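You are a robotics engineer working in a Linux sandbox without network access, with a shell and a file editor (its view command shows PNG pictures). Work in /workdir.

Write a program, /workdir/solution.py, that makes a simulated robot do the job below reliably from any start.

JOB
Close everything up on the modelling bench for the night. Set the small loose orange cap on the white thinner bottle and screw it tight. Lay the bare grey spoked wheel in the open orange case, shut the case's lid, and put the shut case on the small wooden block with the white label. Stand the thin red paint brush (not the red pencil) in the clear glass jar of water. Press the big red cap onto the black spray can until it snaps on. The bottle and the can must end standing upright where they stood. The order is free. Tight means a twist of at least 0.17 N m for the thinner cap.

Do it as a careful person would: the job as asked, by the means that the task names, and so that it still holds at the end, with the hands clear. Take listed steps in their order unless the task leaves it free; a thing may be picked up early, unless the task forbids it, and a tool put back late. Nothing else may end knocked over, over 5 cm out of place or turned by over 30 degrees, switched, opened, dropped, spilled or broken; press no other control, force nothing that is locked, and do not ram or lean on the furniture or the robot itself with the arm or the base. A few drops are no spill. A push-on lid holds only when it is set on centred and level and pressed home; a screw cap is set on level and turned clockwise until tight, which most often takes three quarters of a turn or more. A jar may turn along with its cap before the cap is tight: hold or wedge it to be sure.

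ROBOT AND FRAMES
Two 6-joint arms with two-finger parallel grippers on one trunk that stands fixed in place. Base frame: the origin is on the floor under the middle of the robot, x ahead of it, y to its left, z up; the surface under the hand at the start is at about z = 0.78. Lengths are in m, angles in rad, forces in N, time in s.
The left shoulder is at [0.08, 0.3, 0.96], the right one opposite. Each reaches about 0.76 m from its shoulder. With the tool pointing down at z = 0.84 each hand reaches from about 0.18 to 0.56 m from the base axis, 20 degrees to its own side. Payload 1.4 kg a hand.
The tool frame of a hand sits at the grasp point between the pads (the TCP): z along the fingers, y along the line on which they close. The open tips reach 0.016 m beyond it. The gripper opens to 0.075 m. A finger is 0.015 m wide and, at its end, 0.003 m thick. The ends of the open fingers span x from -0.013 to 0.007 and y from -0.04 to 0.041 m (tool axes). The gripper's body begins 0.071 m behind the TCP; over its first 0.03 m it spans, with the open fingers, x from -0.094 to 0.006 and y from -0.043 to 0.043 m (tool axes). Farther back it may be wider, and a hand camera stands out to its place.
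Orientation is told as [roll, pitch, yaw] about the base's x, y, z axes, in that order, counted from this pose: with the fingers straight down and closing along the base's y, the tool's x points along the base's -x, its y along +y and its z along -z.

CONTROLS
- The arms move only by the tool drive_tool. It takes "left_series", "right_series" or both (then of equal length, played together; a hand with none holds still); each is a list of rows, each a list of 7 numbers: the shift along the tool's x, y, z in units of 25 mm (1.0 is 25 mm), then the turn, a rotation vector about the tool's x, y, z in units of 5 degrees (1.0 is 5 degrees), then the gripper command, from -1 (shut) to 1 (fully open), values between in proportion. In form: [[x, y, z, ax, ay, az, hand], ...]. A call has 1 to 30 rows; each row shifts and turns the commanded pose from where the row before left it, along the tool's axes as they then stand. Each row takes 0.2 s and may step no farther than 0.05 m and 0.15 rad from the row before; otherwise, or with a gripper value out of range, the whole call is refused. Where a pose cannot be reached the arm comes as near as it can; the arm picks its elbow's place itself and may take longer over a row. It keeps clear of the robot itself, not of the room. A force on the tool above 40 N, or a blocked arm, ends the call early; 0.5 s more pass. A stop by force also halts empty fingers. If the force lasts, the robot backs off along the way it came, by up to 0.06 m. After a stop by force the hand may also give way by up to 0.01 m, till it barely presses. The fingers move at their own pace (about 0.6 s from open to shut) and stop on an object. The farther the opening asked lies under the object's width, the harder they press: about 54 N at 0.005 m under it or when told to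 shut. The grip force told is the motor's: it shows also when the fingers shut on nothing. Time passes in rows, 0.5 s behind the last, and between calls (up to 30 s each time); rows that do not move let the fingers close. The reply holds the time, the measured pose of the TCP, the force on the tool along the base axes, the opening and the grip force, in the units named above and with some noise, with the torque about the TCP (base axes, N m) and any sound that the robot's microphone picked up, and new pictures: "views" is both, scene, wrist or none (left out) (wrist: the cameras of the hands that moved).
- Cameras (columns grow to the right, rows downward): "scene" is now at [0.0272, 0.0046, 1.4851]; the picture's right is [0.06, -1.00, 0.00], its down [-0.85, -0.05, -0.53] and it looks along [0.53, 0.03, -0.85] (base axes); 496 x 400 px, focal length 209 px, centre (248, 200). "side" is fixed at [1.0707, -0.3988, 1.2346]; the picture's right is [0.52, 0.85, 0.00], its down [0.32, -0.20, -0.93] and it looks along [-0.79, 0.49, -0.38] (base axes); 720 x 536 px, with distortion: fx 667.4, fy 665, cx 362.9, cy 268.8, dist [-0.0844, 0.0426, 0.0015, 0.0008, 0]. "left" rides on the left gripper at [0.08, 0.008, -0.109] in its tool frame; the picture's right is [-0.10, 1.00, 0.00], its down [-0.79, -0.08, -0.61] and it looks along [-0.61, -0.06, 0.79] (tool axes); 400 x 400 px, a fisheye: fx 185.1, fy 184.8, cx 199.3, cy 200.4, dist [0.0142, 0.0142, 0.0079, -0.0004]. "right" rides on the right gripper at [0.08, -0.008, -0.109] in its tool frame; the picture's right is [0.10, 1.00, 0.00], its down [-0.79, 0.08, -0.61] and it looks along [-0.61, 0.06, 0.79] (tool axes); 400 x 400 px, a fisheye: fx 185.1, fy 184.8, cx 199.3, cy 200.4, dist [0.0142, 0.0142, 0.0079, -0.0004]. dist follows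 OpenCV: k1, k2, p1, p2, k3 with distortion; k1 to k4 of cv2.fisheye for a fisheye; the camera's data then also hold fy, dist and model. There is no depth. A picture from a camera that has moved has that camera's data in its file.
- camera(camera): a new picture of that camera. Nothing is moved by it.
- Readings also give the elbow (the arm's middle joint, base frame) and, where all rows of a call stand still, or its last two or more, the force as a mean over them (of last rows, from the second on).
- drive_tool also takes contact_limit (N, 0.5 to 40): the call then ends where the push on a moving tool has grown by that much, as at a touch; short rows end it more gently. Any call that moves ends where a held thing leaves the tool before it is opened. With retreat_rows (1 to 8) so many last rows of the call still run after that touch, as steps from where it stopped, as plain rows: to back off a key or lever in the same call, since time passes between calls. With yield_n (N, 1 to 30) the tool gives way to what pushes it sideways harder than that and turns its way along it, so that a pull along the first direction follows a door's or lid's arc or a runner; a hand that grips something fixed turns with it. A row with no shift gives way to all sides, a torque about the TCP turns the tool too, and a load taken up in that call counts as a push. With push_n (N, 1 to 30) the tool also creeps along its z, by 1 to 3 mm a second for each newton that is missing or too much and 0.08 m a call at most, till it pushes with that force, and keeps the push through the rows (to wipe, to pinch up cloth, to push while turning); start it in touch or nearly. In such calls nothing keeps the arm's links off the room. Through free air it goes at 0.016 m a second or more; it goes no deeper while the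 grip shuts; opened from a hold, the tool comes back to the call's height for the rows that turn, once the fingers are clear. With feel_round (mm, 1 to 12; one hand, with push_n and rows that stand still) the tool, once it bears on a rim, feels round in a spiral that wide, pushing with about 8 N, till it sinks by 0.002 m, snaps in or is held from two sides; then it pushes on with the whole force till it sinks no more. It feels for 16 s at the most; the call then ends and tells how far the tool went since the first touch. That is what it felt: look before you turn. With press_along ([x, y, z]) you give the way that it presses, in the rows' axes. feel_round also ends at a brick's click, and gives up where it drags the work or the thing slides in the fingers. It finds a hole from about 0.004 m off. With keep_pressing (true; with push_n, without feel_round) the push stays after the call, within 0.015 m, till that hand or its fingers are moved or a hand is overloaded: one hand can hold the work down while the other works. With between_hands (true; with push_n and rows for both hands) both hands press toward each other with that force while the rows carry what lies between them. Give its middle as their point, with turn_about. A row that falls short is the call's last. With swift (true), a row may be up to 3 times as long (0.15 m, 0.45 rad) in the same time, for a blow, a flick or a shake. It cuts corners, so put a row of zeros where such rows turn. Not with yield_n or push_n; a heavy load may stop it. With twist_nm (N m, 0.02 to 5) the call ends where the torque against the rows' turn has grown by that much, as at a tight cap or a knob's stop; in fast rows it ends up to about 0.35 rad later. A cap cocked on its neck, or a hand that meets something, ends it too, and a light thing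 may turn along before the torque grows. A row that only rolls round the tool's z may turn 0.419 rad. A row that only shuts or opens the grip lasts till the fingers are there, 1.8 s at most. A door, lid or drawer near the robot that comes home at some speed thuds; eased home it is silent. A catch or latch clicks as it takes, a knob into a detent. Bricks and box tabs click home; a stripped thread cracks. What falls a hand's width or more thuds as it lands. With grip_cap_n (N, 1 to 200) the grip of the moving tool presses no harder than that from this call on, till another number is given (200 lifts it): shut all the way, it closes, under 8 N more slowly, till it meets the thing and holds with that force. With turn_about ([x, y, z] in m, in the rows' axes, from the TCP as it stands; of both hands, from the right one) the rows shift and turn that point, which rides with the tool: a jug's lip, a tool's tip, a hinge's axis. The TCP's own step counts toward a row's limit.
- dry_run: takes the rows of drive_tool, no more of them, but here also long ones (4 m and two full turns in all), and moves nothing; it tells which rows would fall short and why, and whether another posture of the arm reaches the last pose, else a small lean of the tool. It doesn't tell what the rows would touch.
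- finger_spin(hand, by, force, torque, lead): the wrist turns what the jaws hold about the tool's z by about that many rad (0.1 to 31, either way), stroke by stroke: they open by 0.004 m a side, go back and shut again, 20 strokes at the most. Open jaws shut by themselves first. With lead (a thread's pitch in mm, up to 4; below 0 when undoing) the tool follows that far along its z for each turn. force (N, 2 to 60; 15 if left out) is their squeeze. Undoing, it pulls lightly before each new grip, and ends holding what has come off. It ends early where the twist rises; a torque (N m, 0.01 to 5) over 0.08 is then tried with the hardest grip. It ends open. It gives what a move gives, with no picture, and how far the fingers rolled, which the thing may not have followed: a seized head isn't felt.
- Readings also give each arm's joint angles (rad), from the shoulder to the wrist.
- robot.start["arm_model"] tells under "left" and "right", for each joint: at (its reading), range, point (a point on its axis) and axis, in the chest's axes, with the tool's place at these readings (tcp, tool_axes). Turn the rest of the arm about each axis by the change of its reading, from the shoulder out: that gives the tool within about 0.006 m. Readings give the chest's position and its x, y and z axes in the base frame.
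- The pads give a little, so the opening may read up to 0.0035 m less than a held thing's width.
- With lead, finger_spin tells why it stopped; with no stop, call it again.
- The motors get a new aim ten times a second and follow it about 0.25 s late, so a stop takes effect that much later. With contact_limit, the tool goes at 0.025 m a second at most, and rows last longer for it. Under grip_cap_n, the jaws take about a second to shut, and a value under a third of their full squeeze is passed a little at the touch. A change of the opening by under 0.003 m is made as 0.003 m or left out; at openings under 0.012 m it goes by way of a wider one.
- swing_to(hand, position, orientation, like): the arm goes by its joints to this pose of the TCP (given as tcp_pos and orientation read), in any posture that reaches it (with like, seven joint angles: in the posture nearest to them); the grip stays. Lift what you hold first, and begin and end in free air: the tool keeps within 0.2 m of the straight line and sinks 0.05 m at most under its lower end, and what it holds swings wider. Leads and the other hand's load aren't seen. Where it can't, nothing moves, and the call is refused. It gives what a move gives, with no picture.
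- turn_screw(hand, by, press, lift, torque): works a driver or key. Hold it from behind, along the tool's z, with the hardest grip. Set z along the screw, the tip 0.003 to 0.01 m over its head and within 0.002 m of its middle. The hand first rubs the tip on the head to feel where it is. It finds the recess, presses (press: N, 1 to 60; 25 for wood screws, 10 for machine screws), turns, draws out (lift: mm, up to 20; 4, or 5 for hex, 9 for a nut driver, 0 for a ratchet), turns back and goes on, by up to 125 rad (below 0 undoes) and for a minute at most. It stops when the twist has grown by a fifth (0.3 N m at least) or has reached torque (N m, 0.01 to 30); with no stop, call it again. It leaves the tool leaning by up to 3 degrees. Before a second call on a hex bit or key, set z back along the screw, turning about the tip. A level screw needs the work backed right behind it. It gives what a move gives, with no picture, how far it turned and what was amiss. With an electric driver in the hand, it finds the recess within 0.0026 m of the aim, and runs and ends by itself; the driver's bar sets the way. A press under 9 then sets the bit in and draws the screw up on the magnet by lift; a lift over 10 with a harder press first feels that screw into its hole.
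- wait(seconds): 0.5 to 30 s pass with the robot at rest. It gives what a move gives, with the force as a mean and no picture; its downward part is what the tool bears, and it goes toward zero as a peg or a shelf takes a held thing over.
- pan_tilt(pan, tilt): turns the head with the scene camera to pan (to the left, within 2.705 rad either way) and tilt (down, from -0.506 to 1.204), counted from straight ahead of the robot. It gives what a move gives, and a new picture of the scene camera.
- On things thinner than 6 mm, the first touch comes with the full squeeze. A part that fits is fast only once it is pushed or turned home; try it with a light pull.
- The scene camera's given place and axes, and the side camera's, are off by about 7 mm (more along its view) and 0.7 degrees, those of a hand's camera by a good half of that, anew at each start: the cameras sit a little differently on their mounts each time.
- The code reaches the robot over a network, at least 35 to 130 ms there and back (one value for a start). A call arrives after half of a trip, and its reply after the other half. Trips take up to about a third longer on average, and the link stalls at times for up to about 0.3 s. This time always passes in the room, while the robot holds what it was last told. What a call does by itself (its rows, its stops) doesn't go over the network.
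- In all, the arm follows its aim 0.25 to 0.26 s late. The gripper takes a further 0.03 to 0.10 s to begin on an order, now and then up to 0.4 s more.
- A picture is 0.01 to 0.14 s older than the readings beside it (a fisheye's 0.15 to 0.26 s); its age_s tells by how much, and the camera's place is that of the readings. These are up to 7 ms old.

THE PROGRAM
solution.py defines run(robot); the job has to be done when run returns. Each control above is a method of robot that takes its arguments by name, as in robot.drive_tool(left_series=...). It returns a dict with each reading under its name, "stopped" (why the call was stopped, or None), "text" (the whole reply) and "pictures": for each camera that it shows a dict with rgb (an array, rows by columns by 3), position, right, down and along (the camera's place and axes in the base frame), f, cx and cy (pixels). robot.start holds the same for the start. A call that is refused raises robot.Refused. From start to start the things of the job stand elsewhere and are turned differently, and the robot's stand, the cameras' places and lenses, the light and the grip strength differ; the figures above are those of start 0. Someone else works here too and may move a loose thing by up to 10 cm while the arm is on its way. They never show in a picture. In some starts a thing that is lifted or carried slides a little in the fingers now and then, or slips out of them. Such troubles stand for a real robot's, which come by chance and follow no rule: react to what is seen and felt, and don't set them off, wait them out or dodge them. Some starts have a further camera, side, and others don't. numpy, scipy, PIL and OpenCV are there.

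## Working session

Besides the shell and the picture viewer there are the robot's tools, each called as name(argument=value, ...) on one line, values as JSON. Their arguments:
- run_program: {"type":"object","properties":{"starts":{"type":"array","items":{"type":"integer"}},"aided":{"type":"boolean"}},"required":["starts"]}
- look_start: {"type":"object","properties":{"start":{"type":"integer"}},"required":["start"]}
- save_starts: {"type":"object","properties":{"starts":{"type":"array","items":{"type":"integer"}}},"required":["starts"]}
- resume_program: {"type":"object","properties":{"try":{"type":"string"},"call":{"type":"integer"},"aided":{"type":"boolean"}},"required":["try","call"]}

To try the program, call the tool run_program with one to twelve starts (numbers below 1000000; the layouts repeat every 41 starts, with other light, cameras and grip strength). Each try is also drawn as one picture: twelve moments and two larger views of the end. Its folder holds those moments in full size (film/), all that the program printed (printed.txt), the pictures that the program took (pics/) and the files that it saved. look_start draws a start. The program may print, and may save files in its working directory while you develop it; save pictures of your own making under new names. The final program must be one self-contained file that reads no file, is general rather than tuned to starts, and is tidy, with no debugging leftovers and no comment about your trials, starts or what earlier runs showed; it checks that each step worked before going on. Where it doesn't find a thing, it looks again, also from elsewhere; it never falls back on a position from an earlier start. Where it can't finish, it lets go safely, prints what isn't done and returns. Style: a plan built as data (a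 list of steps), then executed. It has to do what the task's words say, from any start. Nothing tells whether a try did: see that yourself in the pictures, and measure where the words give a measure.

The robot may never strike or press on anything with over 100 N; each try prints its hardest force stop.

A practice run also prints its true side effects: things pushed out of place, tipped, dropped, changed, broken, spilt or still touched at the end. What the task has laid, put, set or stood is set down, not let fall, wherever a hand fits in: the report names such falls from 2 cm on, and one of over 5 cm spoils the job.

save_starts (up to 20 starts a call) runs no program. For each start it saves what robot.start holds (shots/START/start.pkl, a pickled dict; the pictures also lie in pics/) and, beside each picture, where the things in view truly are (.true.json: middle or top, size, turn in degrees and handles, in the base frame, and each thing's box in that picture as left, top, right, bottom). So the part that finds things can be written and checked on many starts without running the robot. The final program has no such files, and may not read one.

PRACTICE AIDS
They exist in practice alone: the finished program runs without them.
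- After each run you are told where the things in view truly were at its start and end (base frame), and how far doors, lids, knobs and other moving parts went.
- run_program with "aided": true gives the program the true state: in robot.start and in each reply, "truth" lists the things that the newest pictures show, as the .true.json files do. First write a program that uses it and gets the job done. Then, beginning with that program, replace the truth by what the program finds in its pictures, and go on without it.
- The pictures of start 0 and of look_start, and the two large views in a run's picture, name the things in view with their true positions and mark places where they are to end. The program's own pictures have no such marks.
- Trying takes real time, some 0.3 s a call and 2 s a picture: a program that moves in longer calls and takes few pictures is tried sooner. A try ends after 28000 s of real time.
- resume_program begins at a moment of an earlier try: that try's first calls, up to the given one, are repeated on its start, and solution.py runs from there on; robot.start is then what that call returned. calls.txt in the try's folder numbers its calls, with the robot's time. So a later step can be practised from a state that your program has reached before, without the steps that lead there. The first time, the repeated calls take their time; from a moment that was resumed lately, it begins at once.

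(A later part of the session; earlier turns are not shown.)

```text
truly, at the end (base frame, m): thinner bottle middle [0.482, -0.159, 0.802], turned 80.0 degrees; grey spoked wheel middle [0.581, 0.005, 0.808], turned -42.0 degrees; parts case top [0.582, 0.006, 0.801], turned -21.0 degrees; parts case lid middle [0.58, 0.005, 0.825], turned to -0.0 degrees (shut 0.0, open 115.0); orange parts case middle [0.581, 0.006, 0.811], turned -21.0 degrees; wooden display base middle [0.567, 0.012, 0.79], turned 69.0 degrees; red paint brush middle [0.724, 0.153, 0.856], turned 140.0 degrees; rinsing jar middle [0.708, 0.166, 0.822], turned 13.0 degrees; spray can middle [0.475, 0.167, 0.869], turned -141.0 degrees; instruction sheet middle [0.41, -0.62, 0.78], its own corners [[0.317, -0.775, 0.78], [0.524, -0.76, 0.78], [0.503, -0.465, 0.78], [0.296, -0.48, 0.781]], 100% lying open; tweezer leg middle [0.587, -0.659, 0.784], turned to -0.0 degrees (shut 0.0, open 6.0); wooden stirrer middle [0.607, 0.605, 0.781], turned -88.0 degrees
truly, parts that move: parts case lid turns from 0 (shut) to 115 (open) degrees: 100 at the start, -0 to 100 on the way, -0 at the end; timer dial turns from 0 (shut) to 355 (open) degrees: 0 at the start, 0 to 0 on the way, 0 at the end; right mouse button turns from 0 (shut) to 2 (open) degrees: -0 at the start, -0 to -0 on the way, -0 at the end; left mouse button turns from 0 (shut) to 2 (open) degrees: -0 at the start, -0 to -0 on the way, -0 at the end; tweezer leg turns from 0 (shut) to 6 (open) degrees: -0 at the start, -0 to -0 on the way, -0 at the end; scroll wheel turns from 0 (shut) to 360 (open) degrees: 0 at the start, 0 to 0 on the way, 0 at the end; lamp head turns from -25 (shut) to 45 (open) degrees: 0 at the start, 0 to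 0 on the way, 0 at the end
Trouble in the step to screw the orange cap tight: stopped in row 3 (left hand): the held thing left the tool; the commanded pose is now the measured one
Trouble in the step to screw the orange cap tight: the cap is not between the fingers
Trouble in the step to set the orange cap on the bottle: the orange cap is not to be seen
Trouble in the step to set the orange cap on the bottle: the orange cap is not to be seen
crash

start 49: the program ran to its end; ended at 802 s after 387 calls; force stops 0; side effects: none; picture: runs/025_start49/film.png
truly, at the start (base frame, m): thinner bottle middle [0.501, -0.206, 0.838], turned -52.0 degrees; grey spoked wheel middle [0.325, -0.286, 0.787], turned 89.0 degrees; parts case top [0.391, -0.168, 0.782], turned 125.0 degrees; parts case lid middle [0.357, -0.192, 0.839], turned to 100.0 degrees (shut 0.0, open 115.0); orange parts case middle [0.391, -0.168, 0.792], turned 125.0 degrees; wooden display base middle [0.584, -0.083, 0.79], turned -4.0 degrees; red paint brush middle [0.325, 0.127, 0.783], turned -49.0 degrees; rinsing jar middle [0.711, 0.107, 0.822], turned -29.0 degrees; spray can middle [0.538, 0.123, 0.869], turned -15.0 degrees; thinner cap middle [0.51, -0.27, 0.787], turned -90.0 degrees; lid middle [0.55, 0.21, 0.806], turned -90.0 degrees; timer dial middle [0.625, -0.385, 0.828], turned to 0.0 degrees (shut 0.0, open 355.0); kitchen timer middle [0.625, -0.385, 0.797], turned -90.0 degrees; black computer mouse middle [0.68, -0.269, 0.801], turned -87.0 degrees; right mouse button middle [0.706, -0.285, 0.81], turned to -0.0 degrees (shut 0.0, open 2.0); left mouse button middle [0.703, -0.25, 0.81], turned to -0.0 degrees (shut 0.0, open 2.0)
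truly, at the end (base frame, m): thinner bottle middle [0.504, -0.207, 0.838], turned -52.0 degrees; grey spoked wheel middle [0.589, -0.085, 0.807], turned -103.0 degrees; parts case top [0.59, -0.082, 0.8], turned 176.0 degrees; parts case lid middle [0.59, -0.081, 0.823], turned to -0.0 degrees (shut 0.0, open 115.0); orange parts case middle [0.59, -0.082, 0.81], turned 176.0 degrees; wooden display base middle [0.584, -0.083, 0.79], turned -4.0 degrees; red paint brush middle [0.312, 0.066, 0.782], turned -120.0 degrees; rinsing jar middle [0.711, 0.107, 0.822], turned -29.0 degrees; spray can middle [0.537, 0.124, 0.869], turned -15.0 degrees; instruction sheet middle [0.41, -0.67, 0.78], its own corners [[0.317, -0.825, 0.78], [0.524, -0.81, 0.78], [0.503, -0.515, 0.78], [0.296, -0.53, 0.781]], 100% lying open; tweezer leg middle [0.587, -0.709, 0.784], turned to -0.0 degrees (shut 0.0, open 6.0); wooden stirrer middle [0.607, 0.555, 0.781], turned -88.0 degrees
truly, parts that move: parts case lid turns from 0 (shut) to 115 (open) degrees: 100 at the start, -0 to 100 on the way, -0 at the end; timer dial turns from 0 (shut) to 355 (open) degrees: 0 at the start, 0 to 0 on the way, 0 at the end; right mouse button turns from 0 (shut) to 2 (open) degrees: -0 at the start, -0 to -0 on the way, -0 at the end; left mouse button turns from 0 (shut) to 2 (open) degrees: -0 at the start, -0 to -0 on the way, -0 at the end; tweezer leg turns from 0 (shut) to 6 (open) degrees: -0 at the start, -0 to -0 on the way, -0 at the end; scroll wheel turns from 0 (shut) to 360 (open) degrees: 0 at the start, 0 to 0 on the way, 0 at the end; lamp head turns from -25 (shut) to 45 (open) degrees: 0 at the start, 0 to 0 on the way, 0 at the end
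Trouble in the step to stand the brush in the jar: the right arm does not reach there
Trouble in the step to stand the brush in the jar: the brush does not stand in the jar
Trouble in the step to stand the brush in the jar: the brush does not stand in the jar
Trouble in the step to stand the brush in the jar: the brush does not stand in the jar
crash

start 50: the program ran to its end; ended at 644 s after 352 calls; force stops 0; side effects: none; picture: runs/025_start50/film.png
truly, at the start (base frame, m): thinner bottle middle [0.381, -0.037, 0.838], turned -145.0 degrees; grey spoked wheel middle [0.309, -0.213, 0.787], turned -18.0 degrees; parts case top [0.3, 0.059, 0.782], turned 70.0 degrees; parts case lid middle [0.261, 0.073, 0.839], turned to 100.0 degrees (shut 0.0, open 115.0); orange parts case middle [0.3, 0.059, 0.792], turned 70.0 degrees; wooden display base middle [0.518, 0.029, 0.79], turned -32.0 degrees; red paint brush middle [0.343, 0.238, 0.783], turned -137.0 degrees; rinsing jar middle [0.61, 0.2, 0.822], turned -90.0 degrees; spray can middle [0.475, 0.17, 0.869], turned -90.0 degrees; lid middle [0.5, 0.26, 0.806], turned -90.0 degrees; thinner cap middle [0.46, -0.22, 0.787], turned -90.0 degrees; timer dial middle [0.575, -0.335, 0.828], turned to 0.0 degrees (shut 0.0, open 355.0); kitchen timer middle [0.575, -0.335, 0.797], turned -90.0 degrees; black computer mouse middle [0.63, -0.219, 0.801], turned -87.0 degrees; steel parts dish middle [0.595, -0.455, 0.801], turned -90.0 degrees; right mouse button middle [0.656, -0.235, 0.81], turned to -0.0 degrees (shut 0.0, open 2.0)
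truly, at the end (base frame, m): thinner bottle middle [0.398, -0.053, 0.838], turned 180.0 degrees; grey spoked wheel middle [0.52, 0.03, 0.808], turned -68.0 degrees; parts case top [0.52, 0.032, 0.8], turned 59.0 degrees; parts case lid middle [0.521, 0.032, 0.824], turned to -0.0 degrees (shut 0.0, open 115.0); orange parts case middle [0.52, 0.032, 0.81], turned 59.0 degrees; wooden display base middle [0.518, 0.029, 0.79], turned -32.0 degrees; red paint brush middle [0.626, 0.187, 0.856], turned 139.0 degrees; rinsing jar middle [0.61, 0.2, 0.822], turned -90.0 degrees; spray can middle [0.475, 0.17, 0.869], turned -90.0 degrees; instruction sheet middle [0.36, -0.62, 0.78], its own corners [[0.267, -0.775, 0.78], [0.474, -0.76, 0.78], [0.453, -0.465, 0.78], [0.246, -0.48, 0.781]], 100% lying open; tweezer leg middle [0.537, -0.659, 0.784], turned to -0.0 degrees (shut 0.0, open 6.0); steel tweezers middle [0.543, -0.667, 0.784], turned -90.0 degrees; wooden stirrer middle [0.557, 0.605, 0.781], turned -88.0 degrees; pencil middle [0.6, -0.575, 0.784], turned -2.0 degrees; steel parts dish middle [0.595, -0.455, 0.801], turned -90.0 degrees; yellow paint brush middle [0.592, 0.591, 0.782], turned -96.0 degrees
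truly, parts that move: parts case lid turns from 0 (shut) to 115 (open) degrees: 100 at the start, -0 to 100 on the way, -0 at the end; timer dial turns from 0 (shut) to 355 (open) degrees: 0 at the start, 0 to 0 on the way, 0 at the end; right mouse button turns from 0 (shut) to 2 (open) degrees: -0 at the start, -0 to -0 on the way, -0 at the end; left mouse button turns from 0 (shut) to 2 (open) degrees: -0 at the start, -0 to -0 on the way, -0 at the end; tweezer leg turns from 0 (shut) to 6 (open) degrees: -0 at the start, -0 to -0 on the way, -0 at the end; lamp head turns from -25 (shut) to 45 (open) degrees: 0 at the start, 0 to 0 on the way, 0 at the end
Trouble in the step to screw the orange cap tight: stopped in row 3 (left hand): the held thing left the tool; the commanded pose is now the measured one

start 51: the program ran to its end; ended at 801 s after 428 calls; force stops 2, the hardest at 44 N; side effects: none; picture: runs/025_start51/film.png
truly, at the start (base frame, m): thinner bottle middle [0.4, -0.107, 0.838], turned -92.0 degrees; grey spoked wheel middle [0.308, -0.244, 0.787], turned 56.0 degrees; parts case top [0.323, 0.08, 0.782], turned -46.0 degrees; parts case lid middle [0.353, 0.109, 0.839], turned to 100.0 degrees (shut 0.0, open 115.0); orange parts case middle [0.323, 0.08, 0.792], turned -46.0 degrees; wooden display base middle [0.538, -0.081, 0.79], turned 177.0 degrees; red paint brush middle [0.368, 0.207, 0.783], turned -166.0 degrees; rinsing jar middle [0.644, 0.074, 0.822], turned 63.0 degrees; spray can middle [0.476, 0.102, 0.869], turned -97.0 degrees; thinner cap middle [0.46, -0.27, 0.787], turned -90.0 degrees; lid middle [0.5, 0.21, 0.806], turned -90.0 degrees; timer dial middle [0.575, -0.385, 0.828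], turned to 0.0 degrees (shut 0.0, open 355.0); kitchen timer middle [0.575, -0.385, 0.797], turned -90.0 degrees; black computer mouse middle [0.63, -0.269, 0.801], turned -87.0 degrees; right mouse button middle [0.656, -0.285, 0.81], turned to -0.0 degrees (shut 0.0, open 2.0); left mouse button middle [0.653, -0.25, 0.81], turned to -0.0 degrees (shut 0.0, open 2.0)
truly, at the end (base frame, m): thinner bottle middle [0.403, -0.111, 0.838], turned -93.0 degrees; grey spoked wheel middle [0.54, -0.066, 0.808], turned 136.0 degrees; parts case top [0.542, -0.08, 0.801], turned 87.0 degrees; parts case lid middle [0.542, -0.081, 0.824], turned to -0.0 degrees (shut 0.0, open 115.0); orange parts case middle [0.541, -0.081, 0.811], turned 87.0 degrees; wooden display base middle [0.538, -0.081, 0.79], turned 177.0 degrees; red paint brush middle [0.658, 0.059, 0.857], turned 130.0 degrees; rinsing jar middle [0.644, 0.074, 0.822], turned 63.0 degrees; spray can middle [0.476, 0.103, 0.869], turned -96.0 degrees; instruction sheet middle [0.36, -0.67, 0.78], its own corners [[0.267, -0.825, 0.78], [0.474, -0.81, 0.78], [0.453, -0.515, 0.78], [0.246, -0.53, 0.781]], 100% lying open; wooden stirrer middle [0.557, 0.555, 0.781], turned -88.0 degrees; tweezer leg middle [0.537, -0.709, 0.784], turned to -0.0 degrees (shut 0.0, open 6.0); yellow paint brush middle [0.592, 0.541, 0.782], turned -96.0 degrees; pencil middle [0.6, -0.625, 0.784], turned -2.0 degrees; steel parts dish middle [0.595, -0.505, 0.801], turned -90.0 degrees; timer dial middle [0.575, -0.385, 0.828], turned to 0.0 degrees (shut 0.0, open 355.0)
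truly, parts that move: parts case lid turns from 0 (shut) to 115 (open) degrees: 100 at the start, -0 to 100.1 on the way, -0 at the end; timer dial turns from 0 (shut) to 355 (open) degrees: 0 at the start, 0 to 0 on the way, 0 at the end; right mouse button turns from 0 (shut) to 2 (open) degrees: -0 at the start, -0 to -0 on the way, -0 at the end; left mouse button turns from 0 (shut) to 2 (open) degrees: -0 at the start, -0 to -0 on the way, -0 at the end; tweezer leg turns from 0 (shut) to 6 (open) degrees: -0 at the start, -0 to -0 on the way, -0 at the end; scroll wheel turns from 0 (shut) to 360 (open) degrees: 0 at the start, 0 to 0 on the way, 0 at the end; lamp head turns from -25 (shut) to 45 (open) degrees: 0 at the start, 0 to 0 on the way, 0 at the end
Trouble in the step to lay the wheel in the case: the wheel is not where it was
Trouble in the step to lay the wheel in the case: stopped in row 2 (right hand): the force on the tool passed its limit at 44 N (the readings are from after the stop); the commanded pose is now the measured one
Trouble in the step to lay the wheel in the case: stopped in row 1 (right hand): the force on the tool passed its limit at 40 N (the readings are from after the stop); the commanded pose is now the measured one
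Trouble in the step to put the case on the block: the right arm does not reach there
crash

start 52: the program ran to its end; ended at 476 s after 264 calls; force stops 0; side effects: none; picture: runs/025_start52/film.png
truly, at the start (base frame, m): thinner bottle middle [0.484, -0.182, 0.838], turned 63.0 degrees; grey spoked wheel middle [0.382, -0.335, 0.787], turned -165.0 degrees; parts case top [0.321, -0.084, 0.782], turned -175.0 degrees; parts case lid middle [0.324, -0.125, 0.839], turned to 100.0 degrees (shut 0.0, open 115.0); orange parts case middle [0.321, -0.084, 0.792], turned -175.0 degrees; wooden display base middle [0.525, -0.04, 0.789], turned 0.0 degrees; red paint brush middle [0.351, 0.192, 0.783], turned -83.0 degrees; rinsing jar middle [0.651, 0.115, 0.822], turned 99.0 degrees; spray can middle [0.417, 0.045, 0.869], turned 180.0 degrees; thinner cap middle [0.46, -0.27, 0.787], turned -90.0 degrees; lid middle [0.5, 0.21, 0.806], turned -90.0 degrees; timer dial middle [0.575, -0.385, 0.828], turned to 0.0 degrees (shut 0.0, open 355.0); kitchen timer middle [0.575, -0.385, 0.797], turned -90.0 degrees; black computer mouse middle [0.63, -0.269, 0.801], turned -87.0 degrees; right mouse button middle [0.656, -0.285, 0.81], turned to -0.0 degrees (shut 0.0, open 2.0); left mouse button middle [0.653, -0.25, 0.81], turned to -0.0 degrees (shut 0.0, open 2.0)
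truly, at the end (base frame, m): thinner bottle middle [0.485, -0.187, 0.838], turned 63.0 degrees; grey spoked wheel middle [0.526, -0.041, 0.806], turned -155.0 degrees; parts case top [0.528, -0.042, 0.799], turned 90.0 degrees; parts case lid middle [0.529, -0.041, 0.822], turned to -0.0 degrees (shut 0.0, open 115.0); orange parts case middle [0.528, -0.041, 0.809], turned 90.0 degrees; wooden display base middle [0.525, -0.04, 0.789], turned 0.0 degrees; red paint brush middle [0.669, 0.105, 0.857], turned 161.0 degrees; rinsing jar middle [0.651, 0.115, 0.822], turned 99.0 degrees; spray can middle [0.417, 0.045, 0.869], turned 180.0 degrees; instruction sheet middle [0.36, -0.67, 0.78], its own corners [[0.267, -0.825, 0.78], [0.474, -0.81, 0.78], [0.453, -0.515, 0.78], [0.246, -0.53, 0.781]], 100% lying open; wooden stirrer middle [0.557, 0.555, 0.781], turned -88.0 degrees; tweezer leg middle [0.537, -0.709, 0.784], turned to -0.0 degrees (shut 0.0, open 6.0); steel parts dish middle [0.595, -0.505, 0.801], turned -90.0 degrees; yellow paint brush middle [0.592, 0.541, 0.782], turned -96.0 degrees; timer dial middle [0.575, -0.385, 0.828], turned to 0.0 degrees (shut 0.0, open 355.0); pencil middle [0.6, -0.625, 0.784], turned -2.0 degrees
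truly, parts that move: parts case lid turns from 0 (shut) to 115 (open) degrees: 100 at the start, -0 to 100 on the way, -0 at the end; timer dial turns from 0 (shut) to 355 (open) degrees: 0 at the start, 0 to 0 on the way, 0 at the end; right mouse button turns from 0 (shut) to 2 (open) degrees: -0 at the start, -0 to -0 on the way, -0 at the end; left mouse button turns from 0 (shut) to 2 (open) degrees: -0 at the start, -0 to -0 on the way, -0 at the end; tweezer leg turns from 0 (shut) to 6 (open) degrees: -0 at the start, -0 to -0 on the way, -0 at the end; scroll wheel turns from 0 (shut) to 360 (open) degrees: 0 at the start, 0 to 0 on the way, 0 at the end; lamp head turns from -25 (shut) to 45 (open) degrees: 0 at the start, 0 to 0 on the way, 0 at the end

start 64: the program ran to its end; ended at 572 s after 299 calls; force stops 0; side effects: none; picture: runs/025_start64/film.png
truly, at the start (base frame, m): thinner bottle middle [0.413, -0.163, 0.838], turned -35.0 degrees; grey spoked wheel middle [0.238, -0.034, 0.787], turned -28.0 degrees; parts case top [0.33, -0.066, 0.782], turned 100.0 degrees; parts case lid middle [0.289, -0.073, 0.839], turned to 100.0 degrees (shut 0.0, open 115.0); orange parts case middle [0.33, -0.066, 0.792], turned 100.0 degrees; wooden display base middle [0.464, 0.025, 0.79], turned 33.0 degrees; red paint brush middle [0.33, 0.426, 0.783], turned 90.0 degrees; rinsing jar middle [0.604, 0.062, 0.822], turned 178.0 degrees; spray can middle [0.388, 0.174, 0.869], turned -168.0 degrees; lid middle [0.45, 0.26, 0.806], turned -90.0 degrees; thinner cap middle [0.41, -0.22, 0.787], turned -90.0 degrees; timer dial middle [0.525, -0.335, 0.828], turned to 0.0 degrees (shut 0.0, open 355.0); kitchen timer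 middle [0.525, -0.335, 0.797], turned -90.0 degrees; black computer mouse middle [0.58, -0.219, 0.801], turned -87.0 degrees; steel parts dish middle [0.545, -0.455, 0.801], turned -90.0 degrees; right mouse button middle [0.606, -0.235, 0.81], turned to -0.0 degrees (shut 0.0, open 2.0)
truly, at the end (base frame, m): thinner bottle middle [0.416, -0.16, 0.838], turned -41.0 degrees; grey spoked wheel middle [0.467, 0.028, 0.807], turned 135.0 degrees; parts case top [0.468, 0.028, 0.8], turned -147.0 degrees; parts case lid middle [0.467, 0.029, 0.823], turned to -0.0 degrees (shut 0.0, open 115.0); orange parts case middle [0.468, 0.028, 0.81], turned -147.0 degrees; wooden display base middle [0.464, 0.025, 0.79], turned 33.0 degrees; red paint brush middle [0.624, 0.059, 0.856], turned 169.0 degrees; rinsing jar middle [0.604, 0.062, 0.822], turned 178.0 degrees; spray can middle [0.388, 0.174, 0.869], turned -168.0 degrees; instruction sheet middle [0.31, -0.62, 0.78], its own corners [[0.217, -0.775, 0.78], [0.424, -0.76, 0.78], [0.403, -0.465, 0.78], [0.196, -0.48, 0.781]], 100% lying open; tweezer leg middle [0.487, -0.659, 0.784], turned to -0.0 degrees (shut 0.0, open 6.0); steel tweezers middle [0.493, -0.667, 0.784], turned -90.0 degrees; wooden stirrer middle [0.507, 0.605, 0.781], turned -88.0 degrees; yellow paint brush middle [0.542, 0.591, 0.782], turned -96.0 degrees; pencil middle [0.55, -0.575, 0.784], turned -2.0 degrees; steel parts dish middle [0.545, -0.455, 0.801], turned -90.0 degrees
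truly, parts that move: parts case lid turns from 0 (shut) to 115 (open) degrees: 100 at the start, -0 to 100.9 on the way, -0 at the end; timer dial turns from 0 (shut) to 355 (open) degrees: 0 at the start, 0 to 0 on the way, 0 at the end; right mouse button turns from 0 (shut) to 2 (open) degrees: -0 at the start, -0 to -0 on the way, -0 at the end; left mouse button turns from 0 (shut) to 2 (open) degrees: -0 at the start, -0 to -0 on the way, -0 at the end; scroll wheel turns from 0 (shut) to 360 (open) degrees: 0 at the start, 0 to 0 on the way, 0 at the end; tweezer leg turns from 0 (shut) to 6 (open) degrees: -0 at the start, -0 to -0 on the way, -0 at the end; lamp head turns from -25 (shut) to 45 (open) degrees: 0 at the start, 0 to 0 on the way, 0 at the end
Trouble in the step to stand the brush in the jar: no way to carry the brush
```

```bash
cd /workdir && python3 dev/sum.py 025 && wc -l src/*.py
```

```text
025_start42 cap z892 red z953 bottle 8 can 0 blk 0 jar 0 tw [0.29, 0.37, 0.45] 3 gap [-0.3] lid ['0.00'] brush ['0.96'] Fmax 14#195 {'can': 0.69} stock
025_start43 cap z892 red z953 bottle 1 can 1 blk 0 jar 0 tw [0.29, 0.47] 2 gap [-0.0] lid ['0.06'] brush ['0.89'] Fmax 34#66 {'wheel': 0.67, 'hwheel': 0.58} stock STOP row 2 (right): the force on the tool passed its limit at 40  TROUBLE stopped in row 2 (right hand): the force on the tool passed its limit at 40 N (the readings are from after the stop); the commanded pose is now the measured one
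025_start44 cap z892 red z953 bottle 10 can 0 blk 0 jar 0 tw [0.3, 0.29, 0.33, 0.48] 6 gap [-1.2] lid ['0.24'] brush [] Fmax 17#244 {'hcase': 0.65, 'hbrush': 0.19} stock brush0.94 TROUBLE the cap does not go over the bottle's rim TROUBLE the brush does not sit right in the fingers TROUBLE the brush does not sit right in the fingers CRASH
025_start45 cap z892 red z953 bottle 9 can 2 blk 0 jar 0 tw [0.18, 0.26, 0.34, 0.45] 4 gap [-1.3] lid ['0.20'] brush ['0.58'] Fmax 16#398 {} stock STOP row 4 (left): the arm was blocked;    STOP row 7 (left): the arm was blocked;    STOP row 8 (left): the arm was blocked;    TROUBLE no way on with the brush
025_start46 cap z895 red z806 bottle 1 can 0 blk 0 jar 0 tw [] 0 gap [] lid ['0.65'] brush [] Fmax 37#59 {} stock STOP row 2 (right): the force on the tool passed its limit at 44  TROUBLE stopped in row 2 (right hand): the force on the tool passed its limit at 44 N (the readings are from after the stop); the commanded pose is now the measured one STOP row 2 (right): the force on the tool passed its limit at 42  TROUBLE stopped in row 2 (right hand): the force on the tool passed its limit at 42 N (the readings are from after the stop); the commanded pose is now the measured one
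025_start47 cap z892 red z953 bottle 1 can 1 blk 0 jar 0 tw [0.17, 0.27, 0.36, 0.52] 4 gap [0.9] lid ['0.18'] brush ['0.56'] Fmax 14#235 {'jar': 0.69} stock
025_start48 cap z802 red z953 bottle 59 can 1 blk 0 jar 0 tw [0.04, 0.04, 0.04, 0.03] 20 gap [2.1] lid ['0.14'] brush ['0.73'] Fmax 14#423 {} stock STOP row 3 (left): the held thing left the tool;    TROUBLE stopped in row 3 (left hand): the held thing left the tool; the commanded pose is now the measured one TROUBLE the cap is not between the fingers TROUBLE the orange cap is not to be seen
025_start49 cap z892 red z953 bottle 3 can 1 blk 0 jar 0 tw [0.17, 0.3, 0.32, 0.44] 4 gap [1.2] lid ['0.25'] brush ['0.16', '0.17', '0.17'] Fmax 17#359 {} stock brush0.84 TROUBLE the right arm does not reach there TROUBLE the brush does not stand in the jar TROUBLE the brush does not stand in the jar TROUBLE the brush does not stand in the jar
025_start50 cap z892 red z953 bottle 23 can 0 blk 0 jar 0 tw [0.01, 0.14, 0.28, 0.41] 9 gap [1.7] lid ['0.27'] brush ['0.88'] Fmax 15#316 {} stock brush0.87 STOP row 3 (left): the held thing left the tool;    TROUBLE stopped in row 3 (left hand): the held thing left the tool; the commanded pose is now the measured one
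025_start51 cap z892 red z953 bottle 5 can 1 blk 0 jar 0 tw [0.2, 0.31, 0.3, 0.45] 4 gap [0.2] lid ['0.32'] brush ['0.69'] Fmax 33#85 {'orange cap': 0.58, 'wheel': 0.11, 'jar': 0.64, 'hwheel': 0.48} stock brush0.86 grey spoked  moved 64 @t106 TROUBLE the wheel is not where it was STOP row 2 (right): the force on the tool passed its limit at 44  TROUBLE stopped in row 2 (right hand): the force on the tool passed its limit at 44 N (the readings are from after the stop); the commanded pose is now the measured one STOP row 1 (right): the force on the tool passed its limit at 40 
025_start52 cap z892 red z953 bottle 5 can 0 blk 0 jar 0 tw [0.26, 0.41] 2 gap [-0.5] lid ['0.14'] brush ['0.91'] Fmax 12#234 {} stock brush0.90
025_start64 cap z892 red z953 bottle 4 can 0 blk 0 jar 0 tw [0.24, 0.38, 0.53] 3 gap [-0.4] lid ['0.20'] brush ['0.81'] Fmax 16#242 {} stock brush0.77 TROUBLE no way to carry the brush
  139 src/a_geom.py
  246 src/b_view.py
  170 src/c_things.py
  200 src/c_u_sight.py
  478 src/d_hand.py
  506 src/e_jobs.py
   96 src/f_plan.py
 1835 total
```

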